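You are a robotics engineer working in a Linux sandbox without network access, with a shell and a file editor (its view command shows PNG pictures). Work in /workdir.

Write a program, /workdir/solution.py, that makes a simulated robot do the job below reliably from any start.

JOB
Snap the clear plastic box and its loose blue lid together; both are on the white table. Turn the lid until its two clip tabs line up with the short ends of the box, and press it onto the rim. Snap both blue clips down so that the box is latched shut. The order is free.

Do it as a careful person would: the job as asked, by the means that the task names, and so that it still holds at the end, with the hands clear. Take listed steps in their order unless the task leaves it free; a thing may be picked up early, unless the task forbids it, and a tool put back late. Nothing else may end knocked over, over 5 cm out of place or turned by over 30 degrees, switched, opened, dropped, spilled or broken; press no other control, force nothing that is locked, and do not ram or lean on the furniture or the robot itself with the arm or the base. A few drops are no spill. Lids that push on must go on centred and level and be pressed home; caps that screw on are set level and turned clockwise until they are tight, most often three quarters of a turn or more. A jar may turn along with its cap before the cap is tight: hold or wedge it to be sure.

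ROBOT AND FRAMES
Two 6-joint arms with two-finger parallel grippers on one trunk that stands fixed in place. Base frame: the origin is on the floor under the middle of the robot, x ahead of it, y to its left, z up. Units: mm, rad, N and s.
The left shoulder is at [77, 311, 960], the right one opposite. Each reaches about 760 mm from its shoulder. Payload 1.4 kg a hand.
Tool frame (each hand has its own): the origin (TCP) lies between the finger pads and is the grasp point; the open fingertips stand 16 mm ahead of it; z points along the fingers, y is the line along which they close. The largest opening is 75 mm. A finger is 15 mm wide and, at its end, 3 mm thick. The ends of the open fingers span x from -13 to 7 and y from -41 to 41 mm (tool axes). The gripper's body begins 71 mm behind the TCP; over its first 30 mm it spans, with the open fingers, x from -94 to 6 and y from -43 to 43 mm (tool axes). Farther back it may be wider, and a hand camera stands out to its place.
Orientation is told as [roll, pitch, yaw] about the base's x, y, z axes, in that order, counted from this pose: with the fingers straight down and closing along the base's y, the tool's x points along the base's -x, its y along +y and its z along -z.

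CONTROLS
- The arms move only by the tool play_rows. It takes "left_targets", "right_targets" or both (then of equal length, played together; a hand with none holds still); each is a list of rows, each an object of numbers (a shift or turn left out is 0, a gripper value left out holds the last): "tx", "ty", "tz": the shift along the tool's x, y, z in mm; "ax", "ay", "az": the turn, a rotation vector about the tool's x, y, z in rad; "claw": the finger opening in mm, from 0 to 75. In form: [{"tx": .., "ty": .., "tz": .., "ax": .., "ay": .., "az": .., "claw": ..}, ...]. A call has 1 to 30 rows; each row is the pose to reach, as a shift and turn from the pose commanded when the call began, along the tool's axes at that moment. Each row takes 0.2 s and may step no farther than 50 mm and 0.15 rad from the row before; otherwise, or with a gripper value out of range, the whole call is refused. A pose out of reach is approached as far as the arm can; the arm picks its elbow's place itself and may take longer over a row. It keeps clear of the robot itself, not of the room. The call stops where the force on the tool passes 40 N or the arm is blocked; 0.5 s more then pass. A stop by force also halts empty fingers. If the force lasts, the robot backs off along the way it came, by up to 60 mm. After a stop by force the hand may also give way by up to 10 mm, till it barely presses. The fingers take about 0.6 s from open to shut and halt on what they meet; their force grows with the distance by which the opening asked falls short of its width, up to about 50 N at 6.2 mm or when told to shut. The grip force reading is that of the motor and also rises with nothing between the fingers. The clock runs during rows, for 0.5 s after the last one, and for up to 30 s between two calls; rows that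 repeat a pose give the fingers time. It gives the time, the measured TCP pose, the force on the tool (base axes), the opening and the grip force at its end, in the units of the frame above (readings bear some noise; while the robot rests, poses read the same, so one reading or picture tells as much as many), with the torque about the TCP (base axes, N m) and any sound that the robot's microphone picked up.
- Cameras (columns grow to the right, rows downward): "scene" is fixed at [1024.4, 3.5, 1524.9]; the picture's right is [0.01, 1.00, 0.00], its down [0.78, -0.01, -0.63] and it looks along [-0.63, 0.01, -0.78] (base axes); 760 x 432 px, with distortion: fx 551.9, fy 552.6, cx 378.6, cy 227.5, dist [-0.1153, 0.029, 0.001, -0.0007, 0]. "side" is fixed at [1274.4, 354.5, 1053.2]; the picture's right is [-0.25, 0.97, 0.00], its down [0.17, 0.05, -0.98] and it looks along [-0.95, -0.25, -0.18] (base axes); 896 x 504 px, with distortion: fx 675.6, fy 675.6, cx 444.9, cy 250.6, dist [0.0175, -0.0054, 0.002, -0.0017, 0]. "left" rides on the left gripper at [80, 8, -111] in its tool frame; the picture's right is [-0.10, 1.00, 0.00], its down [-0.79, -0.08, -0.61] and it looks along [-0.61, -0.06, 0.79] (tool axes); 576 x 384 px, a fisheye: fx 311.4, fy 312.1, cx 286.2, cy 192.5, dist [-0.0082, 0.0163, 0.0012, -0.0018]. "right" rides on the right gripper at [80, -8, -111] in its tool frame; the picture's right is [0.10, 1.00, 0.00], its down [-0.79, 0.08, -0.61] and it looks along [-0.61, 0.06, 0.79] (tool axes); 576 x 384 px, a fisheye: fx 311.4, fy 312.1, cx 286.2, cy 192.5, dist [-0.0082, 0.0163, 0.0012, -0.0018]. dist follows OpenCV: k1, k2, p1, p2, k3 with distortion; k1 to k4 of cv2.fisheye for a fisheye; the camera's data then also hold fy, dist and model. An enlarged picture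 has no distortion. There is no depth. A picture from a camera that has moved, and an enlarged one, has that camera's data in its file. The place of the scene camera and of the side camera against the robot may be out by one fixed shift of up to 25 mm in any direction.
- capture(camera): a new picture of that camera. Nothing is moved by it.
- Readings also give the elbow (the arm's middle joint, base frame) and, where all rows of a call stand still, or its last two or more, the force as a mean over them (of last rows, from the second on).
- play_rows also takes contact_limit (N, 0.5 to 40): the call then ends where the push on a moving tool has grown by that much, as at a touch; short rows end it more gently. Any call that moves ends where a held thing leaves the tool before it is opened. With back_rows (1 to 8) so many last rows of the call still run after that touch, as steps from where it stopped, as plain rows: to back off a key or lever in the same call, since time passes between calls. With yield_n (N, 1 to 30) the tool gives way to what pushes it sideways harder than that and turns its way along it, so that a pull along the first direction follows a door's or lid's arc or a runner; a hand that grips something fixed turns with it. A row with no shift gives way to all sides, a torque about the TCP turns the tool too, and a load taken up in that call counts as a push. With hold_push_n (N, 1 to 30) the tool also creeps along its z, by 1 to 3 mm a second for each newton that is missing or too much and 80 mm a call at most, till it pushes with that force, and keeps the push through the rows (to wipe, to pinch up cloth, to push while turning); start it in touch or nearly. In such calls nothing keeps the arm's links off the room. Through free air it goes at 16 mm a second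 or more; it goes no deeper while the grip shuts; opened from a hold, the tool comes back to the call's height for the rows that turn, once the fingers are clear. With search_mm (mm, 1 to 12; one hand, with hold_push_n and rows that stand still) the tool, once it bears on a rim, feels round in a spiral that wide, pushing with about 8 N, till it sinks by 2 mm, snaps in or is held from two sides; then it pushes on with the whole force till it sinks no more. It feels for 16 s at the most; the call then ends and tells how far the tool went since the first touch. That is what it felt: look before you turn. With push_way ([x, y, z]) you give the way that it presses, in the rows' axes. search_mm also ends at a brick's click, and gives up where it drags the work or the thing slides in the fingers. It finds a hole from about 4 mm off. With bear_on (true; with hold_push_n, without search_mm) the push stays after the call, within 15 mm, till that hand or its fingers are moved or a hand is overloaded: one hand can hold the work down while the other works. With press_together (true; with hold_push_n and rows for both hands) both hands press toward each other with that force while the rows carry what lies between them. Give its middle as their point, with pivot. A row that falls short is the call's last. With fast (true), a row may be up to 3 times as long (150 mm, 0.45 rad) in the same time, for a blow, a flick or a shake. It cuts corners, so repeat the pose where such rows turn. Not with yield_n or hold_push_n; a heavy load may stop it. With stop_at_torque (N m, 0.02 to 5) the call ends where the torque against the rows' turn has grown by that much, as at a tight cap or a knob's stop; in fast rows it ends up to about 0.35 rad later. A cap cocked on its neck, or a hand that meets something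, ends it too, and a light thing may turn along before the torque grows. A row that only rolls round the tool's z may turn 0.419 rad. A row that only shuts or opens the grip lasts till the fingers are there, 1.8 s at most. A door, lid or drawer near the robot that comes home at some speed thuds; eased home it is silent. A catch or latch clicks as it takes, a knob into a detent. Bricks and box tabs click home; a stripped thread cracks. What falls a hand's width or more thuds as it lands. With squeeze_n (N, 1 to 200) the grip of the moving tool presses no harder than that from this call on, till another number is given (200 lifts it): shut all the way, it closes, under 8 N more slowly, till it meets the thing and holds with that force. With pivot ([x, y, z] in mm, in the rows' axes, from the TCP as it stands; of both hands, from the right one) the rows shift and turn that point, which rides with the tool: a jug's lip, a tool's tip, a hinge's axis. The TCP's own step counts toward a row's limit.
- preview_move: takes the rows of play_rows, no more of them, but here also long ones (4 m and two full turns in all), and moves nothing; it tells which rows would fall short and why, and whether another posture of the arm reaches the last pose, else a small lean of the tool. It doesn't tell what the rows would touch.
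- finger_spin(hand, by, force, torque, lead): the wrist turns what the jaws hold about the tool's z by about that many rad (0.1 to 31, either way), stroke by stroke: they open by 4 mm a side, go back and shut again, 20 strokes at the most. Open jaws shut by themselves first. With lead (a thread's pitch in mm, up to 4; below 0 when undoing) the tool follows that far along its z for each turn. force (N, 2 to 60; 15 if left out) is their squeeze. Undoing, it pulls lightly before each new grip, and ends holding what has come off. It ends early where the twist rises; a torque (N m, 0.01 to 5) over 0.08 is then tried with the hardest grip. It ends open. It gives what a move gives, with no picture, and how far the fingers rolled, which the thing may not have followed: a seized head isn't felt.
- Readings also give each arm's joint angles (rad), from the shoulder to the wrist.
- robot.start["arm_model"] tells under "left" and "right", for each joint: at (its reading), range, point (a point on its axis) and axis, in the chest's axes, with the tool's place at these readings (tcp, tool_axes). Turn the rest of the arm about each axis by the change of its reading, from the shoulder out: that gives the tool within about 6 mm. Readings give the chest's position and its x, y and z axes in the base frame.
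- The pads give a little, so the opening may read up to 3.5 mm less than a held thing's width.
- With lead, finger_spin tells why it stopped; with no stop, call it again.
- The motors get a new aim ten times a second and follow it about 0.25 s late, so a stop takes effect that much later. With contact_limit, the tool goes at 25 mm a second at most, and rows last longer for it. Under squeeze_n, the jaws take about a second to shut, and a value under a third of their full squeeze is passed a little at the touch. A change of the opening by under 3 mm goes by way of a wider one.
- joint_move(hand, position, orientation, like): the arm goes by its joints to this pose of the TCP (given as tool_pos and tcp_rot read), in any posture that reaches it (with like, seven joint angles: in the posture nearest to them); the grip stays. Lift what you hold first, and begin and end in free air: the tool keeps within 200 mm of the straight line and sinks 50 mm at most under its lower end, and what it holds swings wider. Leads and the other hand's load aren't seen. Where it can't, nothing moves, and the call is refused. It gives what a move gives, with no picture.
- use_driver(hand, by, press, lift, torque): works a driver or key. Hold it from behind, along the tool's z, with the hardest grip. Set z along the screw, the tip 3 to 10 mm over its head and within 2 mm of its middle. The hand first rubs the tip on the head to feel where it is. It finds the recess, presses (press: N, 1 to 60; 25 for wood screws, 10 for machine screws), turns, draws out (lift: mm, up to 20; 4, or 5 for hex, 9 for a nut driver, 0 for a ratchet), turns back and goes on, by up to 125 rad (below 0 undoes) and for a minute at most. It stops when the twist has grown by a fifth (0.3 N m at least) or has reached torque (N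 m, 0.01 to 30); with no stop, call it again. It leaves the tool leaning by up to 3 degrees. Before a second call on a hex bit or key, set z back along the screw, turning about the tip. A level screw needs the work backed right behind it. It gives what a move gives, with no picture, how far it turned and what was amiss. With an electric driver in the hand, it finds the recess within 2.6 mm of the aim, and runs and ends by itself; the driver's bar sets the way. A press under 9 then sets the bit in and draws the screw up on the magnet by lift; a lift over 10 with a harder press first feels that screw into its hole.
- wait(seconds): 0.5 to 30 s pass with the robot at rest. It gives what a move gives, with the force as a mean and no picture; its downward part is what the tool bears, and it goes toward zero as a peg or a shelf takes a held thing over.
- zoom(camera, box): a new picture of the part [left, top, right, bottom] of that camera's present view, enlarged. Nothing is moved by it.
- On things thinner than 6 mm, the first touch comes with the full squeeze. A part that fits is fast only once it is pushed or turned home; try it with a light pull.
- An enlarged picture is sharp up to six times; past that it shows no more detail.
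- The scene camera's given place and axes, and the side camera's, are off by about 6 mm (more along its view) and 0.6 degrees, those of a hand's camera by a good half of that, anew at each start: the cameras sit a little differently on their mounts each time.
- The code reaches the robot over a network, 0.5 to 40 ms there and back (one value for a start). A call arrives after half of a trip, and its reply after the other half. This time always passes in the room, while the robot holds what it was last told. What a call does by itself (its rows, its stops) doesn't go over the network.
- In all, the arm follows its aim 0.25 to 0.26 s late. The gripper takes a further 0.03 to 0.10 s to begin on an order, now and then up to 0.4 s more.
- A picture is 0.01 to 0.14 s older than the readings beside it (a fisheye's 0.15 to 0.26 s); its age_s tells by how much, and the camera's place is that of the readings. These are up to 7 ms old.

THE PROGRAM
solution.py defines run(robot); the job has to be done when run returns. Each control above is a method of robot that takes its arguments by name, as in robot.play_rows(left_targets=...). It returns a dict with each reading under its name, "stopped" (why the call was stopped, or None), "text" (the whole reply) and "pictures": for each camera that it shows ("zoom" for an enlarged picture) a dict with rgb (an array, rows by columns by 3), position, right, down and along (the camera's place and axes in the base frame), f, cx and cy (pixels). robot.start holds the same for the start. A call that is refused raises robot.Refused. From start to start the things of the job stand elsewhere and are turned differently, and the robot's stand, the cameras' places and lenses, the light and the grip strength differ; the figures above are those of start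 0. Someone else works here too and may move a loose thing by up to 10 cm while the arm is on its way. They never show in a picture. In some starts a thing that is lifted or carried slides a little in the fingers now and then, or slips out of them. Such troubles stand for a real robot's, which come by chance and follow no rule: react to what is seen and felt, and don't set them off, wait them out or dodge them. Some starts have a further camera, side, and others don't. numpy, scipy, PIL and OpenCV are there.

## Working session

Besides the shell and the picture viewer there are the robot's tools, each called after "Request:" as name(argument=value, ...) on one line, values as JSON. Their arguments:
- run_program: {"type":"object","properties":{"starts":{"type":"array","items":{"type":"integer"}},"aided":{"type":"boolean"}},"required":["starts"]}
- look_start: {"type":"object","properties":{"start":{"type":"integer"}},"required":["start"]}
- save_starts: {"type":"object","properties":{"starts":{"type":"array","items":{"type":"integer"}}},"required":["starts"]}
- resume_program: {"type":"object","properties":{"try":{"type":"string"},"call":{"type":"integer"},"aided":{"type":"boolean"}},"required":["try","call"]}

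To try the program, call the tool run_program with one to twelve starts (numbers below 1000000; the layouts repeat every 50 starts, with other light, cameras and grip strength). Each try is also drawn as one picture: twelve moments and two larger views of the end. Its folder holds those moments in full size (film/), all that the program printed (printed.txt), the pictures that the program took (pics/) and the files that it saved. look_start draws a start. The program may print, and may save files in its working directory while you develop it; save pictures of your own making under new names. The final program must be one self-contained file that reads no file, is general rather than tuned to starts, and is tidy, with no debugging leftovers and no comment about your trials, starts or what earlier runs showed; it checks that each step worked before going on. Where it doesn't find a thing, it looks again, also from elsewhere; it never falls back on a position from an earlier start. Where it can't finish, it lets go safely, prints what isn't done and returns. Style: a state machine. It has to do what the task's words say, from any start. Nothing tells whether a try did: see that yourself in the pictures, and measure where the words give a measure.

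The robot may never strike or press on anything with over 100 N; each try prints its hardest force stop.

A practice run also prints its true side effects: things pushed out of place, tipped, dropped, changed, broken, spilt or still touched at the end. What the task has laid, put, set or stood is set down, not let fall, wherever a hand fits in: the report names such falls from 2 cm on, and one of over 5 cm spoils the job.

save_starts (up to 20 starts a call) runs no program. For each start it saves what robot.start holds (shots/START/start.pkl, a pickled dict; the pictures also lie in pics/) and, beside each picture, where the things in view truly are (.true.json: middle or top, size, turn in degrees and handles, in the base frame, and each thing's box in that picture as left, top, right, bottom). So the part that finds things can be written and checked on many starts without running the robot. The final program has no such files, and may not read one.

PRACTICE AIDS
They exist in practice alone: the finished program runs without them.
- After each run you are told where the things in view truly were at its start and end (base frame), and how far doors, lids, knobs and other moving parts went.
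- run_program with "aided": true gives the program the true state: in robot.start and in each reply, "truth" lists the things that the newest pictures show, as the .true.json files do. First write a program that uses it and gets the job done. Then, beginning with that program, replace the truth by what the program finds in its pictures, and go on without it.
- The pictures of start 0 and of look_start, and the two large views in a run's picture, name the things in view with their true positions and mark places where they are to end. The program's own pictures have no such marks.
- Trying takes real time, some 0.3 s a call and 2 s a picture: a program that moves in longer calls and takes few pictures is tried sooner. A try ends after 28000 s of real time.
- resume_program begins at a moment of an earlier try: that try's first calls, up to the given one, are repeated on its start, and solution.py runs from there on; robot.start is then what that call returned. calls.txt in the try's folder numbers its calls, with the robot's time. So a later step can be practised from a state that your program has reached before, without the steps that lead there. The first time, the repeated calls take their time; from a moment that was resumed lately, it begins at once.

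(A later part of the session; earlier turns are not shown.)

```bash
cd /workdir && cat src/a_geometry.py src/b_vision.py
```

```text
import collections
import itertools
import re

import cv2
import numpy as np
from scipy.ndimage import gaussian_filter1d, maximum_filter1d
from scipy.spatial.transform import Rotation

TABLE_Z = 750.0
UP = np.array([0.0, 0.0, 1.0])
DEG = np.pi / 180


# ---------------------------------------------------------------- geometry

def rot(vector):
    return cv2.Rodrigues(np.array(vector, float))[0]


def rotvec(matrix):
    return Rotation.from_matrix(matrix).as_rotvec()


def unit(vector):
    return vector / np.linalg.norm(vector)


class Pose:
    """A rigid frame: its axes (the columns of R) and its origin p."""

    def __init__(self, R=None, p=(0, 0, 0)):
        self.R = np.eye(3) if R is None else np.array(R, float)
        self.p = np.array(p, float)

    @staticmethod
    def flat(x, y, yaw, z=TABLE_Z):
        return Pose(rot(UP * yaw), (x, y, z))

    def __matmul__(self, other):
        if isinstance(other, Pose):
            return Pose(self.R @ other.R, self.R @ other.p + self.p)
        return np.asarray(other, float) @ self.R.T + self.p

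    def inv(self):
        return Pose(self.R.T, -self.R.T @ self.p)

    def moved(self, shift=(0, 0, 0), turn=(0, 0, 0)):
        """Shifted, and turned about its own origin, along the outer axes."""
        return Pose(rot(turn) @ self.R, self.p + shift)

    def step_to(self, other):
        """The shift and the turn, as six numbers, with which moved() gives other."""
        return np.r_[other.p - self.p, rotvec(other.R @ self.R.T)]

    def half_turned(self):
        return Pose(self.R * [-1, -1, 1], self.p)

    @property
    def yaw(self):
        return np.arctan2(self.R[1, 0], self.R[0, 0])

    @property
    def tilt(self):
        return np.arccos(np.clip(self.R[2, 2], -1, 1))


# ---------------------------------------------------------------- shapes
# Both things have x along their length, z up and the origin under their middle.

def ring(half_x, half_y, radius, z):
    """The corners of a rounded rectangle, counter-clockwise."""
    angle = (np.linspace(0, 90, 6) + 90 * np.arange(4)[:, None]) * DEG
    sign = np.array([[1, 1], [-1, 1], [-1, -1], [1, -1]])
    x = sign[:, :1] * (half_x - radius) + radius * np.cos(angle)
    y = sign[:, 1:] * (half_y - radius) + radius * np.sin(angle)
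    return np.c_[x.ravel(), y.ravel(), np.full(x.size, z)]


class Shape:
    """Convex parts that make up an outline, and two rings for the coarse search.

    Screens are parts of uncertain form: they hide the outline but add nothing to it."""

    def __init__(self, parts, upper, lower, blue, screens=()):
        self.parts, self.upper, self.lower, self.blue = parts + list(screens), upper, lower, blue
        self.certain = len(parts)
        self.points = np.vstack(self.parts)


HINGE_X, HINGE_Z = 80.4, 18.0
CLIP_OPEN = 98.6 * DEG
CLIP_HALF_WIDTH = 22.0
CLIP_PLATES = (((-0.9, 7.8), (-0.3, 1.5)), ((5.6, 7.8), (-21.5, 1.5)),
               ((-0.9, 12.9), (-24.6, -21.5)), ((-0.9, 1.6), (-21.5, -15.0)))


def clip_point(end, angle, out, up, y=0.0):
    """A point of the clip at that end (+1 or -1), given from its hinge as when shut."""
    c, s = np.cos(angle), np.sin(angle)
    return np.array([end * (HINGE_X + out * c - up * s), y, HINGE_Z + out * s + up * c])


def clip_parts(end, angle):
    return [np.array([clip_point(end, angle, out, up, y) for out in outs for up in ups
                      for y in (-CLIP_HALF_WIDTH, CLIP_HALF_WIDTH)])
            for outs, ups in CLIP_PLATES]


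def lid_shape(angle=None):
    """The lid with both clips at that angle, or at any."""
    upper, lower = ring(84.75, 48.7, 29.35, 14.8), ring(84.85, 48.8, 29.45, 0)
    body = np.vstack([lower, upper, ring(83.1, 47.05, 27.7, 16.5), ring(80.8, 44.7, 25.4, 16.95)])
    if angle is not None:
        return Shape([body] + clip_parts(1, angle) + clip_parts(-1, angle), upper, lower, blue=True)
    sweeps = [np.vstack([part * [1, 1.06, 1] for share in (0, 0.5, 1) for part in clip_parts(end, share * CLIP_OPEN)])
              for end in (1, -1)]
    return Shape([body], upper, lower, blue=True, screens=sweeps)


def box_shape():
    upper, lower = ring(81.35, 45.25, 25.95, 59.15), ring(70.35, 34.4, 21.2, 0)
    flange = np.vstack([ring(81.35, 45.25, 25.95, 54.95), upper, ring(78.5, 42.4, 23.1, 61.25)])
    walls = np.vstack([ring(77.1, 41.3, 23.2, 54.95), ring(72.5, 36.45, 21.85, 3.25), lower])
    return Shape([flange, walls], upper, lower, blue=False)


OPEN_LID, SHUT_LID, ANY_LID, BOX = lid_shape(CLIP_OPEN), lid_shape(0.0), lid_shape(), box_shape()


# ---------------------------------------------------------------- pictures

def sample(image, pixels):
    pixels = pixels.astype(np.float32)
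    return cv2.remap(image, pixels[..., 0], pixels[..., 1], cv2.INTER_LINEAR,
                     borderMode=cv2.BORDER_REPLICATE)


class View:
    """A picture with its camera. Colours are scaled so that the table is white."""

    def __init__(self, camera, picture):
        self.camera, self.data = camera, picture
        self.f = picture["f"]
        self.height, self.width = picture["rgb"].shape[:2]
        axes = np.array([picture["right"], picture["down"], picture["along"]], float).T
        self.pose = self.given = Pose(Rotation.from_matrix(axes).as_matrix(), picture["position"])
        rgb = picture["rgb"].astype(np.float32) + 4
        some = rgb[::4, ::4].reshape(-1, 3)
        light = some[some[:, 0] >= np.percentile(some[:, 0], 75)]
        self.rgb = rgb / np.median(light, axis=0)

    def project(self, points):
        local = (points - self.pose.p) @ self.pose.R
        x, y, z = local[..., 0], local[..., 1], local[..., 2]
        model, k = self.data.get("model"), self.data.get("dist")
        if model == "fisheye":
            r = np.hypot(x, y) + 1e-9
            t = np.arctan2(r, z)
            t2 = np.minimum(t * t, 2.5)
            scale = t * (1 + t2 * (k[0] + t2 * (k[1] + t2 * (k[2] + t2 * k[3])))) / r
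            x, y = x * scale, y * scale
        else:
            x, y = x / np.maximum(z, 1), y / np.maximum(z, 1)
            if model is not None:
                r2 = np.minimum(x * x + y * y, 2)
                scale = 1 + r2 * (k[0] + r2 * (k[1] + r2 * k[4]))
                x, y = (x * scale + 2 * k[2] * x * y + k[3] * (r2 + 2 * x * x),
                        y * scale + 2 * k[3] * x * y + k[2] * (r2 + 2 * y * y))
        return np.stack([self.data["cx"] + self.f * x,
                         self.data["cy"] + self.data.get("fy", self.f) * y], -1)

    def shows(self, pixels, margin=3):
        return ((pixels > margin) & (pixels < np.array([self.width, self.height]) - 1 - margin)).all(-1)

    def px_per_mm(self, point):
        return self.f / np.linalg.norm(point - self.pose.p)


FAINT_BLUE = 0.19


def blueness(rgb):
    return np.log(rgb[..., 2] / rgb[..., 0])


def silhouette(view, pose, parts):
    mask = np.zeros((view.height, view.width), np.uint8)
    for part in parts:
        pixels = np.clip(view.project(pose @ part), -5000, 5000)
        cv2.fillConvexPoly(mask, cv2.convexHull(np.round(pixels).astype(np.int32)), 1)
    return mask


# ---------------------------------------------------------------- outline fit

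def outline(shape, pose, view):
    """Points of the shape that lie on its outline, with their outward normals in the picture."""
    pixels = view.project(pose @ shape.points)
    rays = (pose @ shape.points - view.pose.p) @ rot_towards(pose.p - view.pose.p)
    flat = 1000 * rays[:, :2] / np.maximum(rays[:, 2:], 1)
    spacing = max(3.0, 1.5 * view.px_per_mm(pose.p))
    hulls, first = [], 0
    for part in shape.parts:
        own = flat[first:first + len(part)].astype(np.float32)
        hulls.append(first + cv2.convexHull(own, returnPoints=False)[:, 0])
        first += len(part)
    a, b = np.concatenate(hulls), np.concatenate([np.roll(h, -1) for h in hulls])
    owner = np.repeat(np.arange(len(hulls)), [len(h) for h in hulls])
    count = np.minimum(np.linalg.norm(pixels[a] - pixels[b], axis=1) / spacing + 0.5, 200).astype(int)
    share = np.concatenate([(np.arange(n) + 0.5) / max(n, 1) for n in count])[:, None]
    a, b, owner = (np.repeat(v, count) for v in (a, b, owner))
    along = shape.points[b] - shape.points[a]
    points = shape.points[a] + share * along
    rays = (pose @ points - view.pose.p) @ rot_towards(pose.p - view.pose.p)
    clearance = 700 / np.linalg.norm(pose.p - view.pose.p)
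    beside = 1000 * rays[:, :2] / np.maximum(rays[:, 2:], 1) + clearance * outward(flat[b] - flat[a])
    at = view.project(pose @ points)
    keep = view.shows(at) & (owner < shape.certain)
    for index, hull in enumerate(hulls):
        sides = outward(flat[np.roll(hull, -1)] - flat[hull])
        covered = (beside @ sides.T - (flat[hull] * sides).sum(1)).max(1) < 0
        keep &= ~covered | (owner == index)
    normals = outward(view.project(pose @ (points + 0.01 * along)) - at)
    return points[keep], normals[keep]


def rot_towards(direction):
    z = direction / np.linalg.norm(direction)
    x = np.cross([0.6, 0.0, 0.8], z)
    x /= np.linalg.norm(x)
    return np.c_[x, np.cross(z, x), z]


def outward(along):
    return along[:, ::-1] * [1, -1] / (np.linalg.norm(along, axis=1, keepdims=True) + 1e-12)


def edge_offsets(view, blue, pixels, normals, reach, px_per_mm):
    """How far along each normal the thing's edge lies (px), and where one was found."""
    beyond = 0 if blue else int(16 * px_per_mm)
    offsets = np.arange(-int(2 * reach) - 7, int(2 * reach) + 8 + beyond) / 2
    line = pixels[:, None] + offsets[None, :, None] * normals[:, None]
    sideways = (normals[:, ::-1] * [-1, 1])[:, None]
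    profile = np.mean([sample(view.rgb, line + s * sideways) for s in (-2, -1, 0, 1, 2)], axis=0)
    inner, outer = np.roll(profile, 5, axis=1), np.roll(profile, -5, axis=1)
    rise = 2 * gaussian_filter1d(profile[..., 0], 1.6, axis=1, order=1)
    if blue:
        plausible = (blueness(inner) > 0.33) & (blueness(inner) - blueness(outer) > 0.25)
        strength = np.minimum(rise / 0.05, 1) * (plausible & (outer[..., 0] > 0.3))
    else:
        strength = np.clip(rise / profile[..., 0] / 0.02, 0, 1)
        strength *= (inner[..., 0] > 0.62 * outer[..., 0]) & (outer[..., 0] > 0.4)
        strength *= np.maximum(blueness(inner), blueness(outer)) < FAINT_BLUE
        ahead = maximum_filter1d(strength, beyond + 1, axis=1, origin=-((beyond + 1) // 2))
        strength = strength * (1 - 0.5 * np.roll(ahead, -6, axis=1))
    peak = (rise >= np.roll(rise, 1, axis=1)) & (rise > np.roll(rise, -1, axis=1))
    score = strength * peak * np.exp(-0.5 * (offsets / reach) ** 2) * (np.abs(offsets) <= reach)
    best, rows = np.clip(score.argmax(1), 1, len(offsets) - 2), np.arange(len(pixels))
    before, top, after = rise[rows, best - 1], rise[rows, best], rise[rows, best + 1]
    fine = np.clip(0.25 * (before - after) / np.minimum(before - 2 * top + after, -1e-9), -0.5, 0.5)
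    return offsets[best] + fine, score[rows, best] > 0.15


def hidden(view, blue, pixels, normals):
    """Which outline points lie behind a hand or overlap the other thing."""
    beside = sample(view.rgb, pixels[:, None] + np.array([-3.0, 3.0])[:, None] * normals[:, None])
    dark, tint = beside[..., 0] < 0.4, blueness(beside)
    if not blue:
        return (dark | (tint > FAINT_BLUE)).any(1)
    veiled = (tint[:, 0] > FAINT_BLUE) & (tint[:, 0] < 0.55) & (tint[:, 1] > 0.04)
    return (dark & (tint < 0.3)).any(1) | veiled


class Sighting:
    """A fitted pose with its covariance (shift, turn).

    The support is the share of the whole outline that lies on an edge in the picture,
    the purity that of the part which is in sight."""

    def __init__(self, pose, covariance=None, support=0.0, purity=0.0):
        self.pose, self.covariance, self.support, self.purity = pose, covariance, support, purity
        self.is_fair = support > 0.22 and purity > 0.75
        self.is_plain = support > 0.36 and purity > 0.84


WEAK_PRIOR = np.diag(1 / np.array([50, 50, 50, 0.3, 0.3, 0.3]) ** 2)


def fit(shape, view, guess, spread, reach_mm=(7, 5, 4, 3, 2, 1.5, 1, 1)):
    """Pulls the shape's outline onto the picture's edges, from a guess with that covariance."""
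    pose, prior = guess, np.linalg.inv(spread)
    nudges = np.diag([0.1] * 3 + [0.001] * 3)
    for reach in reach_mm:
        points, normals = outline(shape, pose, view)
        if len(points) < 20:
            return Sighting(guess)
        scale = view.px_per_mm(pose.p)
        reach = max(2.0, reach * scale)
        pixels = view.project(pose @ points)
        offsets, found = edge_offsets(view, shape.blue, pixels, normals, reach, scale)
        slope = np.array([((view.project(pose.moved(n[:3], n[3:]) @ points) - pixels) * normals).sum(1)
                          / n.sum() for n in nudges]).T
        step, pull = np.zeros(6), prior @ pose.step_to(guess)
        for width in reach * np.array([1, 0.7, 0.5, 0.35, 0.25, 0.25]):
            weight = found / (1 + ((offsets - slope @ step) / width) ** 2) ** 2 / (2 * width) ** 2
            information = slope.T @ (weight[:, None] * slope)
            step = np.linalg.solve(information + prior, slope.T @ (weight * offsets) + pull)
        pose = pose.moved(step[:3], step[3:])
    misses = offsets - slope @ step
    agrees = found & (np.abs(misses) < max(0.8, 0.4 * scale))
    in_sight = agrees | ~hidden(view, shape.blue, pixels, normals)
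    covariance = np.linalg.inv(information + WEAK_PRIOR)
    step = covariance @ slope.T @ (weight * misses)
    return Sighting(pose.moved(step[:3], step[3:]), covariance,
                    agrees.sum() / outline_count(shape, pose, view), agrees.sum() / max(in_sight.sum(), 1))


def outline_count(shape, pose, view):
    """The number of outline points that the thing would have if it were wholly in the picture."""
    hull = cv2.convexHull(view.project(pose @ shape.points).astype(np.float32))
    return max(60.0, cv2.arcLength(hull, True) / max(3.0, 1.5 * view.px_per_mm(pose.p)))


# ---------------------------------------------------------------- coarse search

CELL = 2.5
DIRECTIONS = 24


def edge_maps(view, blue, plane, steps, z):
    """For each direction, how much each cell of a plane looks like an edge facing that way."""
    grid = np.stack(np.broadcast_arrays(steps[:, None], steps[None, :], z), -1)
    pixels = view.project(plane @ grid)
    blur = max(0.5, 0.8 * view.px_per_mm(plane.p))
    rgb = sample(cv2.GaussianBlur(view.rgb, (0, 0), blur), pixels)
    if blue:
        level, full = -np.clip(blueness(rgb), 0.25, 0.6), 0.06
    else:
        level, full = np.log(rgb[..., 0]) - 0.5 * np.log(rgb[..., 2]), 0.008
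    gx, gy = np.gradient(level)
    size = np.hypot(gx, gy) + 1e-9
    weight = np.minimum(size / full, 1) * view.shows(pixels)
    if not blue:
        weight *= (size < 12 * full) * (cv2.erode(rgb[..., 0], np.ones((3, 3))) > 0.35)
    angles = np.arange(DIRECTIONS) * 2 * np.pi / DIRECTIONS
    to_camera = plane.inv() @ view.pose.p - grid
    maps, facing = [], []
    for c, s in zip(np.cos(angles), np.sin(angles)):
        agreement = np.maximum((gx * c + gy * s) / size, 0) ** 6
        maps.append(cv2.dilate((weight * agreement).astype(np.float32), np.ones((3, 3))))
        facing.append(to_camera[..., 0] * c + to_camera[..., 1] * s > (0 if blue else 0.17) * to_camera[..., 2])
    return np.array(maps), np.array(facing)


def ring_samples(points):
    """Points spread along a ring, the direction in which each faces, and the length it stands for."""
    a, b = points[:, :2], np.roll(points[:, :2], -1, axis=0)
    count = np.tile([1, 1, 1, 1, 1, 7, 1, 1, 1, 1, 1, 3], 2)
    share = np.concatenate([(np.arange(n) + 0.5) / n for n in count])[:, None]
    length = np.repeat(np.linalg.norm(b - a, axis=1) / count, count)
    a, b = np.repeat(a, count, axis=0), np.repeat(b, count, axis=0)
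    normal = outward(b - a)
    return a + share * (b - a), np.arctan2(normal[:, 1], normal[:, 0]), length / length.sum()


def search(shape, view, plane, radius, yaw_range, count):
    """The poses in a plane, near its origin and its yaw, whose outlines match best."""
    pad, half = int(100 / CELL), int(radius / CELL)
    steps, size = np.arange(-half - pad, half + pad + 1) * CELL, 2 * half + 1
    yaws = np.arange(-12, 12) * 7.5 * DEG
    yaws = yaws[np.abs(yaws) <= yaw_range]
    scores = np.zeros((len(yaws), size, size), np.float32)
    for points, near_side in ((shape.upper, False), (shape.lower, True)):
        maps, facing = edge_maps(view, shape.blue, plane, steps, points[0, 2])
        maps *= facing == near_side
        spots, faces, lengths = ring_samples(points)
        for score, yaw in zip(scores, yaws):
            cells = np.round(spots @ rot(UP * yaw)[:2, :2].T / CELL).astype(int) + pad
            bins = np.round((faces + yaw) / (2 * np.pi) * DIRECTIONS).astype(int) % DIRECTIONS
            for (i, j), k, length in zip(cells, bins, lengths):
                score += np.float32(length) * maps[k, i:i + size, j:j + size]
    best = []
    for _ in range(count):
        k, i, j = np.unravel_index(scores.argmax(), scores.shape)
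        best.append((scores[k, i, j], plane @ Pose.flat(steps[pad + i], steps[pad + j], yaws[k], 0)))
        scores[max(k - 1, 0):k + 2, max(i - 2, 0):i + 3, max(j - 2, 0):j + 3] = 0
    return best


LEAST_SPREAD = np.diag(np.array([3, 3, 2, 1 * DEG, 1 * DEG, 3 * DEG]) ** 2)


def search_and_fit(shape, view, planes, spread, radius, yaw_range, count):
    candidates = sorted((c for plane in planes for c in search(shape, view, plane, radius, yaw_range, 4)),
                        key=lambda c: -c[0])
    return [fit(shape, view, pose, spread + LEAST_SPREAD) for _, pose in candidates[:count]]


def best_of(sightings):
    return max(sightings, key=lambda sighting: sighting.support * sighting.purity)


def find(shape, view, expected, spread, radius=0.0):
    """The best sighting round a pose with that covariance, or, turned any way, within the radius."""
    sigma = np.sqrt(np.diag(spread))
    yaw_range = np.pi if radius else 3 * sigma[5] + 4 * DEG
    radius = max(radius, min(2 * sigma[:2].max(), 80) + 10)
    weights = np.array([0, 0, 1 / 25, 1 / (3 * DEG), 1 / (3 * DEG), 0])
    values, vectors = np.linalg.eigh(spread * np.outer(weights, weights))
    doubt = spread @ (weights * vectors[:, -1]) / values[-1]
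    most = int(min(2.2 * np.sqrt(values[-1]), 4))
    planes = [expected.moved(k * doubt[:3], k * doubt[3:]) for k in range(-most, most + 1)]
    sightings = search_and_fit(shape, view, planes, spread, radius, yaw_range, 4 if radius > 25 else 1)
    sightings.append(fit(shape, view, expected, spread + LEAST_SPREAD / 4, (3, 2, 1.5, 1, 1)))
    return best_of(sightings)
```

```bash
cd /workdir && cat src/c_arms.py src/d_world.py
```

```text
# ---------------------------------------------------------------- arms

FINGERS_DOWN = np.diag([-1.0, 1.0, -1.0])
FRICTION_LAG = np.array([0.003, 0.012, 0.009, 0.005, 0.006, 0.006])
# A nearly straight elbow or wrist makes the joints' friction read as a large force.
JOINT_MARGINS = np.array([[0.05, 0.05, 0.65, 0.05, 0.3, 0.05], [-0.05, -0.05, -0.2, -0.05, -0.3, -0.05]])
STIFFNESS = np.array([80e3, 80e3, 80e3, 10e3, 10e3, 10e3])
JOINT_LEVERS = np.array([700, 700, 550, 300, 300, 300])
ARM_LENGTH = 570.0
ROWS_PER_CALL = 30
FINGERTIP = 15.0


def tool_pose(point, yaw, lean=0.0, roll=0.0):
    """The tool with its fingertips on the point: at a yaw, rolled about its x, leant about its y."""
    R = rot(UP * yaw) @ FINGERS_DOWN @ rot([roll, 0, 0]) @ rot([0, lean, 0])
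    return Pose(R, np.asarray(point, float) - FINGERTIP * R[:, 2])


class Arm:
    """One arm: its kinematics, its readings and the estimated errors of these."""

    def __init__(self, name, start):
        self.name = name
        model = start["arm_model"][name]
        chest = Pose(np.array(start["chest axes"]).T, start["chest position"])
        self.used = [i for i, axis in enumerate(model["axis"]) if any(axis)]
        self.at = np.array(model["at"])[self.used]
        self.limits = np.array(model["range"])[self.used].T + JOINT_MARGINS
        self.points = chest @ np.array(model["point"])[self.used]
        self.axes = np.array(model["axis"])[self.used] @ chest.R.T
        self.axes /= np.linalg.norm(self.axes, axis=1, keepdims=True)
        tool = chest @ Pose(np.array(model["tool_axes"]).T, model["tcp"])
        self.tool = Pose(Rotation.from_matrix(tool.R).as_matrix(), tool.p)
        self.ahead = self.at * [0, 1, 1, 1, 1, 0]
        self.hand_length = np.linalg.norm(self.tool.p - self.points[3])
        self.errors = np.zeros(15)
        self.read(start)
        self.aim = self.command = self.q

    def read(self, reply):
        turn = Rotation.from_euler("xyz", reply[self.name + "_tcp_rot"]).as_matrix()
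        self.reading = Pose(turn @ FINGERS_DOWN, reply[self.name + "_tool_pos"])
        seed = np.array(reply[self.name + "_joint angles"])[self.used]
        self.q = self.inverse(self.reading, seed, limited=False)[0]
        self.opening = reply[self.name + "_gripper_width"]
        self.force = np.array(reply[self.name + "_force"])

    def chain(self, q):
        R, p, axes, points = np.eye(3), np.zeros(3), [], []
        for axis, point, angle in zip(self.axes, self.points, q - self.at):
            axes.append(R @ axis)
            points.append(R @ point + p)
            R = R @ rot(axis * angle)
            p = points[-1] - R @ point
        return Pose(R, p) @ self.tool, np.array(axes), np.array(points)

    def forward(self, q):
        return self.chain(q)[0]

    def inverse(self, goal, q, limited=True, offset=0.0):
        """Joint readings that bring the tool nearest to the goal, and the miss in mm."""
        weights = np.array([1, 1, 1, 200, 200, 200])
        low, high = self.limits if limited else (-np.inf, np.inf)
        best, miss, damping = q, np.inf, 16.0
        for _ in range(30):
            pose, axes, points = self.chain(q + offset)
            trial = pose.step_to(goal) * weights
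            gain = miss - np.linalg.norm(trial)
            if gain > 0:
                best, error, miss, damping = q, trial, np.linalg.norm(trial), max(damping / 4, 4)
                jacobian = np.vstack([np.cross(axes, pose.p - points).T, 200 * axes.T])
                wish = jacobian.T @ error
                jacobian *= ~((q <= low) & (wish < 0) | (q >= high) & (wish > 0))
            else:
                damping *= 16
            if miss < 0.03 or abs(gain) < 0.002 * miss < np.inf:
                break
            step = jacobian.T @ np.linalg.solve(jacobian @ jacobian.T + damping * np.eye(6), error)
            q = np.clip(best + step * min(1, 0.5 / max(np.abs(step).max(), 1e-9)), low, high)
        return best, miss

    def shift(self, errors):
        """The error of the tool's place that doesn't depend on the posture."""
        return errors[6:9] + self.forward(self.ahead).p - self.forward(self.ahead + errors[:6]).p

    def true_pose(self, q=None, errors=None):
        q = self.q if q is None else q
        errors = self.errors if errors is None else errors
        return self.forward(q + errors[:6]).moved(self.shift(errors))

    def solve(self, goal, seed=None):
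        """Joint readings at which the tool truly has the goal's pose, and the miss in mm."""
        seed = self.q if seed is None else seed
        return self.inverse(goal.moved(-self.shift(self.errors)), seed, offset=self.errors[:6])

    def slack(self, q):
        """How far the joints are from their limits."""
        return min((q - self.limits[0]).min(), (self.limits[1] - q).min())

    def is_too_far(self, pose):
        """A quick test that rules out poses whose wrist lies well beyond the arm's length."""
        wrist = pose.p - self.hand_length * pose.R[:, 2]
        return np.linalg.norm(wrist - self.points[0] - 40 * UP) > ARM_LENGTH

    def reachable(self, pose):
        """The pose, drawn toward the shoulder until the arm can take it."""
        inward = (self.points[0] - pose.p) * [1, 1, 0]
        for share in np.linspace(0, 0.4, 14):
            q, miss = self.solve(pose.moved(share * inward))
            if miss < 1:
                break
        return q

    def line(self, goal, count, start=None):
        """Joint readings along a straight line of the tool, from the start or from its last aim."""
        path = [self.aim if start is None else start]
        origin = self.true_pose(path[0])
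        step = origin.step_to(goal)
        for share in np.arange(1, count + 1) / count:
            path.append(self.solve(origin.moved(share * step[:3], share * step[3:]), path[-1])[0])
        return path[1:]

    def deflection(self, q, force):
        """By how much the soft joints must be led for the fingertips to push with that force."""
        pose, axes, points = self.chain(q)
        return np.cross(axes, pose @ (UP * FINGERTIP) - points) @ force / STIFFNESS

    def correction(self, q):
        """The command that takes the joints from where they have stuck to q."""
        error, lag = q - self.q, self.command - self.q
        onward = np.where(lag * error > 0, self.command + error, q + 0.7 * FRICTION_LAG * np.sign(error))
        return np.where(np.abs(error) < 0.12 * FRICTION_LAG, q + 0.5 * lag, onward)

    def rows(self, commands, opening):
        origin = self.forward(self.command).inv()
        rows = []
        for q in commands:
            step = origin @ self.forward(q)
            row = dict(zip(("tx", "ty", "tz", "ax", "ay", "az"), map(float, np.r_[step.p, rotvec(step.R)])))
            rows.append(row if opening is None else {**row, "claw": float(opening)})
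        return rows


class Blocked(Exception):
    """A move was stopped or fell short."""


class Hands:
    """Moves the two arms and keeps their readings and the sounds that were heard."""

    def __init__(self, robot):
        self.robot = robot
        self.left, self.right = self.arms = Arm("left", robot.start), Arm("right", robot.start)
        self.sounds = []

    def take(self, reply):
        for arm in self.arms:
            arm.read(reply)
        self.sounds += re.findall(r"\w+", str(reply.get("heard") or ""))
        return reply

    def pause(self):
        self.take(self.robot.wait(seconds=0.5))

    def swing(self, arm, q):
        """A move by the joints, after which the arm's commanded pose is known exactly."""
        pose = arm.forward(q)
        angles = Rotation.from_matrix(pose.R @ FINGERS_DOWN).as_euler("xyz")
        self.take(self.robot.joint_move(hand=arm.name, position=pose.p.tolist(), orientation=angles.tolist()))
        arm.aim = arm.command = q

    def play(self, commands, opening=None, step=40.0, **options):
        """Plays each arm's list of joint commands, in rows of at most that many mm."""
        arms = list(commands)
        corners = np.array([[arm.command] + list(commands[arm]) for arm in arms]).swapaxes(0, 1)
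        rows = []
        for before, after in zip(corners, corners[1:]):
            count = 1 + int(max(np.abs(b - a) @ JOINT_LEVERS for a, b in zip(before, after)) / step)
            rows += [before + (after - before) * (k + 1) / count for k in range(count)]
        for first in range(0, len(rows), ROWS_PER_CALL):
            part = np.array(rows[first:first + ROWS_PER_CALL]).swapaxes(0, 1)
            targets = {arm.name + "_targets": arm.rows(own, opening) for arm, own in zip(arms, part)}
            reply = self.take(self.robot.play_rows(**targets, **options))
            for arm, own in zip(arms, part):
                arm.command = own[-1]
            if reply["stopped"] or "out of reach" in reply["text"]:
                for arm in arms:
                    arm.aim = arm.command = arm.q
                raise Blocked(reply["stopped"] or "a pose was out of reach")

    def follow(self, paths, opening=None, step=40.0, forces=None):
        """Follows each arm's joint path, leading the joints by their friction and by a force to push with."""
        commands = {}
        for arm, path in paths.items():
            motion = np.diff([arm.aim] + list(path), axis=0)
            lead = 0.8 * FRICTION_LAG * np.tanh(motion / (0.02 * np.abs(motion).max(1, keepdims=True) + 1e-4))
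            if forces:
                lead += np.outer(np.arange(1, len(path) + 1) / len(path), arm.deflection(path[-1], forces[arm]))
            commands[arm] = np.clip(path + lead, *(arm.limits + [[-0.04], [0.04]]))
            arm.aim = path[-1]
        self.play(commands, opening, step)

    def glide(self, goals, opening=None, step=20.0, forces=None):
        """Takes each arm's tool to its goal in a straight line."""
        ways = [arm.true_pose(arm.aim).step_to(goal) for arm, goal in goals.items()]
        count = 1 + int(max(np.linalg.norm(way * [1, 1, 1, 200, 200, 200]) for way in ways) / step)
        self.follow({arm: arm.line(goal, count) for arm, goal in goals.items()}, opening, forces=forces)

    def settle(self, arm, goal, tries=4, tolerance=(1.0, 1.5)):
        """Works the tool onto the goal, against the joints' friction."""
        arm.aim = arm.solve(goal)[0]
        for _ in range(tries):
            miss = arm.true_pose().p - goal.p
            if np.linalg.norm(miss[:2]) < tolerance[0] and abs(miss[2]) < tolerance[1]:
                break
            self.play({arm: [arm.correction(arm.aim)] * 2})

    def relax(self, arm):
        """Takes the push off the tool."""
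        arm.aim = arm.q
        self.play({arm: [arm.q] * 2}, step=15.0)

    def grip(self, arm, opening, **options):
        self.play({arm: [arm.command] * 2}, opening, **options)


# ---------------------------------------------------------------- what is where

ARM_SIGMA = np.r_[np.array([1, 1.5, 1.5, 6, 3, 3]) * DEG, [10] * 3, [3] * 3, [0.4 * DEG] * 3]
ARM_DRIFT = np.r_[np.array([0.05, 0.1, 0.1, 0.3, 0.3, 0.2]) * DEG, [0.7] * 3, [0] * 6]
CAMERA_SIGMA = np.r_[[16] * 3, [0.6 * DEG] * 3]
ON_TABLE = np.array([100, 100, 0.3, 0.15 * DEG, 0.15 * DEG, 1.0])
ANYHOW = np.array([100, 100, 50, 0.5, 0.5, 1.0])
GATE = 35.0


class World:
    """A Kalman filter over the errors of the arms and the cameras and the poses of the two things.

    Each sighting of a thing thus also calibrates the camera, and the arm that carries it."""

    BLOCKS = {"left": slice(0, 15), "right": slice(15, 30), "scene": slice(30, 36), "side": slice(36, 42),
              "lid": slice(42, 48), "box": slice(48, 54)}

    def __init__(self, arms):
        self.arms = {arm.name: arm for arm in arms}
        self.postures = {arm.name: arm.q for arm in arms}
        self.sigma = np.r_[ARM_SIGMA, ARM_SIGMA, CAMERA_SIGMA, CAMERA_SIGMA, ON_TABLE, ON_TABLE]
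        self.state, self.covariance = np.zeros(54), np.diag(self.sigma ** 2)
        self.anchors, self.holders = {}, {}

    def place(self, name, pose, sigma, holder=None):
        """Begins the thing's estimate anew; a held thing rides with its holder's tool."""
        block = self.BLOCKS[name]
        self.anchors[name] = holder.true_pose().inv() @ pose if holder else pose
        self.holders[name] = holder
        self.state[block] = self.covariance[block] = self.covariance[:, block] = 0
        self.loosen(name, sigma)

    def memory(self):
        return self.state.copy(), self.covariance.copy(), dict(self.anchors), dict(self.holders)

    def recall(self, memory):
        self.state, self.covariance, self.anchors, self.holders = memory
        self.calibrate()

    def calibrate(self):
        for arm in self.arms.values():
            arm.errors = self.state[self.BLOCKS[arm.name]].copy()

    def loosen(self, name, sigma):
        block = self.BLOCKS[name]
        self.covariance[block, block] += np.diag(np.square(sigma))

    def drift(self):
        """An arm's errors change as it moves."""
        for name, arm in self.arms.items():
            self.loosen(name, ARM_DRIFT * np.sqrt(np.linalg.norm(arm.q - self.postures[name]) + 0.02))
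            self.postures[name] = arm.q

    def pose(self, name, state=None):
        state = self.state if state is None else state
        own, holder = state[self.BLOCKS[name]], self.holders[name]
        pose = self.anchors[name].moved(own[:3], own[3:])
        return holder.true_pose(errors=state[self.BLOCKS[holder.name]]) @ pose if holder else pose

    def camera(self, view, state=None):
        own = (self.state if state is None else state)[self.BLOCKS[view.camera]]
        arm = self.arms.get(view.camera)
        if arm is None:
            return view.given.moved(own[:3], own[3:])
        return arm.true_pose(errors=own) @ (arm.reading.inv() @ view.given).moved(own[9:12], own[12:])

    def expect(self, name, view, state=None):
        """Where the thing should be seen, and how that depends on the state."""
        def seen(x):
            return view.pose @ self.camera(view, x).inv() @ self.pose(name, x)

        state = self.state if state is None else state
        pose, slope = seen(state), np.zeros((6, len(state)))
        holder = self.holders[name]
        for part in {name, view.camera, holder.name if holder else name}:
            for i in range(len(state))[self.BLOCKS[part]]:
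                nudge = 1e-3 * self.sigma[i]
                slope[:, i] = pose.step_to(seen(state + nudge * np.eye(len(state))[i])) / nudge
        return pose, slope

    def absorb(self, name, view, sighting):
        """Takes the sighting in, unless it contradicts what is known."""
        ray = sighting.pose.p - view.pose.p
        noise = sighting.covariance * max(1.0, 10 * (1 - sighting.purity)) ** 2
        noise += np.diag([0.3] * 3 + [0.25 * DEG] * 3) ** 2
        noise[:3, :3] += 0.004 ** 2 * np.outer(ray, ray)
        state = self.state
        for _ in range(3):
            pose, slope = self.expect(name, view, state)
            measured = min(sighting.pose, sighting.pose.half_turned(), key=lambda p: -p.R[:, 0] @ pose.R[:, 0])
            surprise = pose.step_to(measured) + slope @ (state - self.state)
            weight = np.linalg.inv(slope @ self.covariance @ slope.T + noise)
            gain = self.covariance @ slope.T @ weight
            state = self.state + gain @ surprise
        self.misfit = surprise @ weight @ surprise
        if self.misfit > GATE:
            return False
        self.state = state
        self.covariance -= gain @ slope @ self.covariance
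        self.covariance = (self.covariance + self.covariance.T) / 2
        self.calibrate()
        return True


SEAT_HEIGHT = 50.5
RIM_HEIGHT = 61.0
NUDGED = np.array([5, 5, 0, 0, 0, 3 * DEG])
SHIFTED = np.array([4, 4, 4, 3 * DEG, 3 * DEG, 3 * DEG])
SLANTED = np.diag(np.array([20, 20, 20, 10 * DEG, 10 * DEG, 10 * DEG]) ** 2)
TABLE_MIDDLE = Pose.flat(520, 100, 0)


def level(pose, height=0.0):
    return Pose.flat(*pose.p[:2], pose.yaw, TABLE_Z + height)


def is_on_table(pose):
    return abs(pose.p[2] - TABLE_Z) < 3 and pose.tilt < 3 * DEG


def is_seated(lid, slack=1.0):
    return abs(lid.p[2] - TABLE_Z - SEAT_HEIGHT) < 2.2 * slack and lid.tilt < 1.6 * DEG * slack


class Eyes:
    """Looks for the things with every camera that has them in its field."""

    def __init__(self, robot, hands, world):
        self.robot, self.hands, self.world = robot, hands, world
        pictures = robot.start["pictures"]
        self.cameras = [View(name, pictures[name]) for name in ("scene", "side", "right", "left") if name in pictures]
        self.mounts = {view.camera: world.arms[view.camera].reading.inv() @ view.given
                       for view in self.cameras if view.camera in world.arms}
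        self.shapes = {"lid": OPEN_LID, "box": BOX}
        self.views = []

    def whole(self, camera):
        view = View(camera, self.robot.capture(camera=camera)["pictures"][camera])
        view.pose = self.world.camera(view)
        return view

    def framed(self, field, points):
        """A picture of the points, enlarged where that helps; None if they are out of the camera's field."""
        if field.camera in self.mounts:
            field.given = self.world.arms[field.camera].reading @ self.mounts[field.camera]
        field.pose = self.world.camera(field)
        pixels, size = field.project(points), np.array([field.width, field.height])
        if field.shows(pixels).mean() < 0.2:
            return None
        low, high = np.clip(pixels.min(0), 0, size), np.clip(pixels.max(0), 0, size)
        share = ((high - low + 70 * field.px_per_mm(points.mean(0))) / size).max()
        if share > 0.65:
            return self.whole(field.camera)
        corner = np.clip((low + high - share * size) / 2, 0, size - share * size)
        box = [int(v) for v in np.r_[corner, corner + share * size]]
        view = View(field.camera, self.robot.zoom(camera=field.camera, box=box)["pictures"]["zoom"])
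        view.pose = self.world.camera(view)
        return view

    def look(self):
        """Renews what is known of the two things; gives the names of those that were seen."""
        self.hands.pause()
        self.world.drift()
        known = [self.world.pose(name) @ self.shapes[name].points for name in self.world.anchors]
        close = [view for field in self.cameras if known and (view := self.framed(field, np.vstack(known)))]
        wide, seen = [], set()
        for name in ("lid", "box"):
            held = self.world.holders.get(name)
            if "lid" in seen and is_seated(self.world.pose("lid")) and not self.world.holders["lid"]:
                self.world.place("box", level(self.world.pose("lid")), ON_TABLE)
                seen.add("box")
            elif name in self.world.anchors and self.confirm(name, close):
                seen.add(name)
            elif not held:
                wide = wide or [self.whole(field.camera) for field in self.cameras]
                if self.seek(name, wide):
                    seen.add(name)
        self.views = wide or close
        return seen

    def sight(self, name, view, doubt=0.0, radius=0.0):
        view.pose = self.world.camera(view)
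        expected, slope = self.world.expect(name, view)
        spread = slope @ self.world.covariance @ slope.T + np.diag(np.square(doubt * SHIFTED))
        return find(self.shapes[name], view, expected, spread, radius)

    def confirm(self, name, views, seen=False):
        """Looks for the thing close to where it should be.

        A plain sighting that surprises is put down to the thing, or to the camera if another one agreed."""
        for view in views:
            sighting = self.sight(name, view)
            if sighting.purity < 0.84:
                wider = self.sight(name, view, doubt=2.5)
                sighting = wider if wider.is_plain else sighting
            if sighting.is_fair and self.world.absorb(name, view, sighting):
                seen = True
            elif sighting.is_plain:
                before = self.world.memory()
                for scale in (1, 2, 4):
                    if seen:
                        self.world.loosen(view.camera, scale * self.world.sigma[World.BLOCKS[view.camera]] / 8)
                    else:
                        self.world.loosen(name, scale * (NUDGED if self.is_flat(name) else SHIFTED))
                    if self.world.absorb(name, view, sighting):
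                        seen = True
                        break
                else:
                    self.world.recall(before)
        return seen

    def is_flat(self, name):
        return not self.world.holders[name] and is_on_table(self.world.pose(name))

    def seek(self, name, views):
        """Looks for the thing all over the table, and then for the lid at any slant on or against the box."""
        before = self.world.memory()
        for view in views:
            self.world.place(name, TABLE_MIDDLE, ON_TABLE * [0, 0, 1, 1, 1, 0])
            sighting = self.sight(name, view, radius=330)
            self.world.place(name, level(sighting.pose), ON_TABLE)
            if sighting.is_plain and self.world.absorb(name, view, sighting):
                return self.confirm(name, [other for other in views if other is not view], seen=True)
        if name == "lid" and "box" in self.world.anchors:
            middle = level(self.world.pose("box"), 45)
            planes = [middle] + [middle.moved(turn=tilt * DEG * np.array([np.cos(angle), np.sin(angle), 0]))
                                 for tilt in (18, 36, 54, 72) for angle in np.arange(0, 360, 45) * DEG + middle.yaw]
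            for view in views:
                view.pose = self.world.camera(view)
                sighting = best_of(search_and_fit(self.shapes[name], view, planes, SLANTED, 150, np.pi, 10))
                self.world.place(name, sighting.pose, ANYHOW)
                if (sighting.is_plain and self.world.absorb(name, view, sighting)
                        and self.confirm(name, [other for other in views if other is not view])):
                    return True
        self.world.recall(before)
        return False

    def shut_clips(self):
        """For each end of the lid, whether the last pictures show its clip down; None if none shows it."""
        lid, answers = self.world.pose("lid"), []
        for end in (1, -1):
            up = clear = False
            for view in self.views:
                view.pose = self.world.camera(view)
                margin = 2 * int(1.5 * view.px_per_mm(lid.p)) + 3
                shut = cv2.dilate(silhouette(view, lid, SHUT_LID.parts), np.ones((margin, margin)))
                for angle in (25 * DEG, 60 * DEG, CLIP_OPEN):
                    colours = view.rgb[silhouette(view, lid, clip_parts(end, angle)) > shut]
                    if len(colours) > 100 * view.px_per_mm(lid.p) ** 2:
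                        blue = blueness(colours) > 0.4
                        up |= blue.mean() > 0.6
                        clear |= angle == CLIP_OPEN and (~blue & (colours[:, 0] > 0.45)).mean() > 0.7
            answers.append(False if up else True if clear else None)
        return answers
```

```bash
cd /workdir && cat src/e_plan.py
```

```text
# ---------------------------------------------------------------- planning

WORK_PLACE = Pose.flat(455, 25, 90 * DEG)
LID_PLACES = [Pose.flat(x, y, yaw * DEG) for x, y, yaw in (
    (575, -105, 90), (485, -135, 0), (590, 150, 90), (490, 190, 0), (580, 20, 90))]
BOX_PLACES = [Pose.flat(x, y, 90 * DEG) for x, y in ((455, 170), (455, -90))]
SAFE_AREA = np.array([[430, -125], [650, 330]])
OTHER = {"lid": "box", "box": "lid"}
HOVER = 45.0
LIFT = {"lid": 12.0, "box": 7.0}
OPENING = {"lid": 32.0, "box": 36.0}
SQUEEZE = {"lid": 200, "box": 15}
WIDTHS = {"lid": (6.0, 18.0), "box": (1.5, 16.0)}
BLOCKS = {"lid": (((85, 49, 17), 29), ((103, 22, 35), 0)), "box": (((81.5, 45.5, RIM_HEIGHT), 26),)}
HAND = np.array([(x, side * y, z) for side in (1, -1) for xs, y, z in (
    ((-10, 6), 21, 15), ((-22, 0, 20), 32, -15), ((-35, 0, 35), 44, -45), ((-94, -40, 30), 43, -71), ((100,), 20, -95))
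    for x in xs])
SKIRT_EDGE = np.array([0.0, -46.4, 0.0])
HOOK_TILT = 20.0

Move = collections.namedtuple("Move", "name arm start goal grip tipping")


def gap(name, pose, points):
    """The least distance of the points from the thing."""
    local, distances = pose.inv() @ points, []
    for (half_x, half_y, height), radius in BLOCKS[name]:
        beyond = np.maximum(np.abs(local[:, :2]) - [half_x - radius, half_y - radius], 0)
        beside = np.maximum(np.linalg.norm(beyond, axis=1) - radius, 0)
        distances.append(np.hypot(beside, np.maximum(local[:, 2] - height, 0)).min())
    return min(distances)


def footprint(name):
    points = np.vstack([ring(x, y, radius, 0) for (x, y, _), radius in BLOCKS[name]])
    return np.vstack([points + share * (np.roll(points, 1, axis=0) - points) for share in (0, 0.25, 0.5, 0.75)])


FOOTPRINTS = {name: footprint(name) for name in BLOCKS}


def gap_between(name, pose, other):
    """The distance of the thing from the other one, seen from above."""
    return gap(OTHER[name], level(other), (pose @ FOOTPRINTS[name]) * [1, 1, 0])


def between(start, goal, share):
    step = share * start.step_to(goal)
    return start.moved(step[:3], step[3:])


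def nearest_turn(goal, pose):
    """Both things look the same after half a turn: the goal in the way that is nearer to the pose."""
    return goal if goal.R[:, 0] @ pose.R[:, 0] >= 0 else goal.half_turned()


def is_near(pose, place, limits):
    """Whether the pose is within that many mm along x and y, and degrees, of the place."""
    step = place.step_to(nearest_turn(level(pose), place))
    return (np.abs(step[[0, 1, 5]]) < np.multiply(limits, [1, 1, DEG])).all()


def is_safe(point, start):
    """Whether the point is well on the table, or no farther out than the start."""
    low, high = np.minimum(SAFE_AREA[0], start[:2]), np.maximum(SAFE_AREA[1], start[:2])
    return ((point[:2] >= low) & (point[:2] <= high)).all()


def hooking(box, offset, depth, tilt):
    """The lid tilted over the box, its lower long edge that far outside the rim and that deep past it."""
    R = rot([tilt * DEG, 0, 0])
    return level(box) @ Pose(R, [0, -45.25 - offset, RIM_HEIGHT - depth] - R @ SKIRT_EDGE)


def route(name, start, goal, other):
    """The thing's poses from the start to the goal: just off the table and round the other thing, or else over it.

    With no other thing, the lid is on the box and both slide along the table."""
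    if other is None:
        return [start, start, between(start, goal, 0.5), goal, goal]
    first, last = start.moved(UP * LIFT[name]), goal.moved(UP * LIFT[name])
    across = np.cross(UP, unit(goal.p - start.p + 1e-6))
    turn = level(start).step_to(level(goal))[3:]
    least = np.clip(gap_between(name, start, other), 0.1, 6)
    for aside, early in itertools.product((0, 40, -40, 80, -80, 120, -120), (0, -0.5, 0.5)):
        via = between(first, last, 0.5).moved(aside * across, early * turn)
        if is_safe(via.p, start.p) and all(gap_between(name, between(via, end, share), other) >= least
                                           for end in (first, last) for share in (0, 0.2, 0.4, 0.6, 0.8)):
            return [start, first, via, last, goal]
    height = BLOCKS[OTHER[name]][-1][0][2] + 18
    high = [level(pose, height) for pose in (start, between(start, goal, 0.5), goal)]
    if goal.p[2] > TABLE_Z + 1:
        high[-1] = hooking(goal, 10, -12, HOOK_TILT)
    return [start, first, *high, goal]


def grips(name):
    """Ways to pinch the lid's rim or the box's wall on the -y side or the -x end, in the thing's frame.

    A hand that slants across the wall reaches farther, and its pinch tips the thing. Gives each
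    tipping with a list of costs and tool poses."""
    leans = (0, -10, 10, -18, 18, -26, -34)
    if name == "lid":
        walls, depth, pivot_z, taper = ((180, 43.3, (0, -20, 20, -38, 38)),), 12.5, 12.5, 0.0
    else:
        walls, depth, pivot_z, taper = ((180, 41, (0, -20, 20, -38, 38)), (90, 77, (0,))), 42.0, 55.0, 7 * DEG
        leans += (-44,)
    for (turn, reach, alongs), slant in itertools.product(walls, (0, 14, 28)):
        wall, pivot, R = Pose.flat(0, 0, turn * DEG, 0), np.array([0, reach, pivot_z]), rot([-slant * DEG, 0, 0])
        yield wall @ Pose(R, pivot - R @ pivot) @ wall.inv(), [
            (abs(lean) / 10 + abs(along) / 12 + reach / 36 + slant / 3,
             wall @ tool_pose([along, reach, depth], flip, lean * DEG, taper * np.cos(flip)))
            for flip, lean, along in itertools.product((0, np.pi), leans, alongs)]


GRIPS = {name: list(grips(name)) for name in BLOCKS}


def is_clear(name, pose, tool, other):
    """Whether the hand that holds the thing keeps off the table and off the other thing."""
    points = tool @ HAND
    beside = other is not None and gap_between(name, pose, other) > 0
    return points[:, 2].min() > TABLE_Z - 3 and not (beside and gap(OTHER[name], other, points) < 8)


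def effort(arm, tools):
    """How awkward it is for the arm to go through the tool poses; infinite if it can't."""
    if any(arm.is_too_far(tool) for tool in tools):
        return np.inf
    path = [arm.ahead]
    for tool in tools:
        q, miss = arm.solve(tool, path[-1])
        if miss > 0.5:
            return np.inf
        path.append(q)
    return 15 * max(0.0, 0.2 - min(arm.slack(q) for q in path[1:])) + 0.4 * np.abs(path[1] - arm.q).max()


def plan_move(arms, name, pose, goal, other):
    """The best arm and grip with which the thing can be taken to the goal, or None."""
    options = []
    for start, end in itertools.product((pose, pose.half_turned()), (goal, goal.half_turned())):
        turn = abs(level(start).step_to(level(end))[5])
        if turn < 125 * DEG:
            for tipping, ways in GRIPS[name]:
                if tipping.tilt == 0 or is_on_table(pose):
                    poses = route(name, start @ tipping, end, other)
                    options += [(cost + turn - ((start @ grip).p[2] - start.p[2]) / 12, poses,
                                 Move(name, None, start, end, grip, tipping)) for cost, grip in ways]
    best, best_cost = None, np.inf
    for cost, poses, move in sorted(options, key=lambda option: option[0]):
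        if cost > best_cost:
            break
        tools = [step @ move.grip for step in poses]
        ends = [tools[0].moved(HOVER * poses[0].R[:, 2]), *tools, tools[-1].moved(UP * 25)]
        if all(arm.is_too_far(ends[0]) for arm in arms):
            continue
        if all(is_clear(name, step, tool, other) for step, tool in zip(poses, tools)):
            for arm in arms:
                total = cost + effort(arm, ends)
                if total < best_cost:
                    best, best_cost = move._replace(arm=arm), total
    return best


def plan_shift(arms, name, pose, places, other):
    """A move to the first free place to which the thing can be taken, or None."""
    for place in places:
        if not is_near(pose, place, (20, 20, 12)) and (other is None or gap_between(name, place, other) > 12):
            move = plan_move(arms, name, pose, place, other)
            if move:
                return move
    return None


def stages(pose, goal):
    """The goal, and places on the way to it for when one grip doesn't reach that far."""
    goal = nearest_turn(goal, pose)
    return [goal] + [Pose(between(pose, goal, turned).R, between(pose, goal, moved).p)
                     for moved, turned in ((1, 0.5), (0.6, 0.6), (0.6, 0), (0.35, 0))]


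def plan_next(arms, lid, box):
    """The next move toward having the lid on the box at the work place, or None."""
    def onto(place):
        return plan_move(arms, "lid", lid, level(place, SEAT_HEIGHT), place)

    def move_box(places):
        return plan_shift(arms, "box", box, places, lid) if is_on_table(lid) else None

    def move_lid():
        return plan_shift(arms, "lid", lid, LID_PLACES + stages(level(lid), LID_PLACES[0])[1:], box)

    if is_near(box, WORK_PLACE, (32, 45, 15)) or not is_on_table(lid):
        return onto(box) or move_lid() or move_box(BOX_PLACES)
    if gap_between("lid", lid, WORK_PLACE) > 15 and onto(WORK_PLACE):
        return move_box(stages(box, WORK_PLACE)) or (move_lid() if gap_between("lid", lid, box) < 80 else None)
    return move_lid() or move_box(BOX_PLACES + stages(box, WORK_PLACE))


def free_places(name, pose, other):
    """Places on the table near the pose where the thing can be put down, the nearest first."""
    for distance, angle in itertools.product((0, 40, 80, 120, 160), np.arange(0, 360, 30) * DEG):
        place = level(pose).moved(distance * np.array([np.cos(angle), np.sin(angle), 0]))
        if is_safe(place.p, pose.p) and gap_between(name, place, other) > 20:
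            yield place


def watching(arm, target):
    """The joint readings at which the hand is out of the way and its camera faces the target."""
    tip = np.array([270.0, np.sign(arm.points[0][1]) * 260, 930])
    heading = np.arctan2(*(target - tip)[1::-1])
    return arm.solve(tool_pose(tip, heading, -38 * DEG), arm.ahead)[0]


def plan_press(arms, lid):
    """The arm and the tool pose with which to press on the lid's middle, or None."""
    middle, options = lid @ (UP * 12.5), []
    for arm, lean in itertools.product(arms, (0, 10, 20, 30)):
        way = middle - arm.points[0]
        tool = tool_pose(middle, np.arctan2(way[1], way[0]), -lean * DEG)
        cost = effort(arm, [tool.moved(UP * HOVER), tool]) + lean / 10 + np.linalg.norm(way) / 100
        options += [(cost, arm, tool)] if cost < np.inf else []
    return min(options, key=lambda option: option[0])[1:] if options else None


def at_clips(arms, lid, out, up):
    """For each arm, the tool pose with its fingertips that far out from the lid's middle and above its foot."""
    lid = nearest_turn(level(lid, SEAT_HEIGHT), WORK_PLACE)
    return {arm: tool_pose(lid @ [end * out, 0, up], lid.yaw - 90 * DEG, -10 * DEG, end * 30 * DEG)
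            for arm, end in zip(arms, (1, -1))}


def reaches_clips(arms, lid):
    corners = [at_clips(arms, lid, out, up) for out, up in ((97, 58), (85, 3), (110, 35))]
    return all(effort(arm, [tools[arm] for tools in corners]) < np.inf for arm in arms)
```

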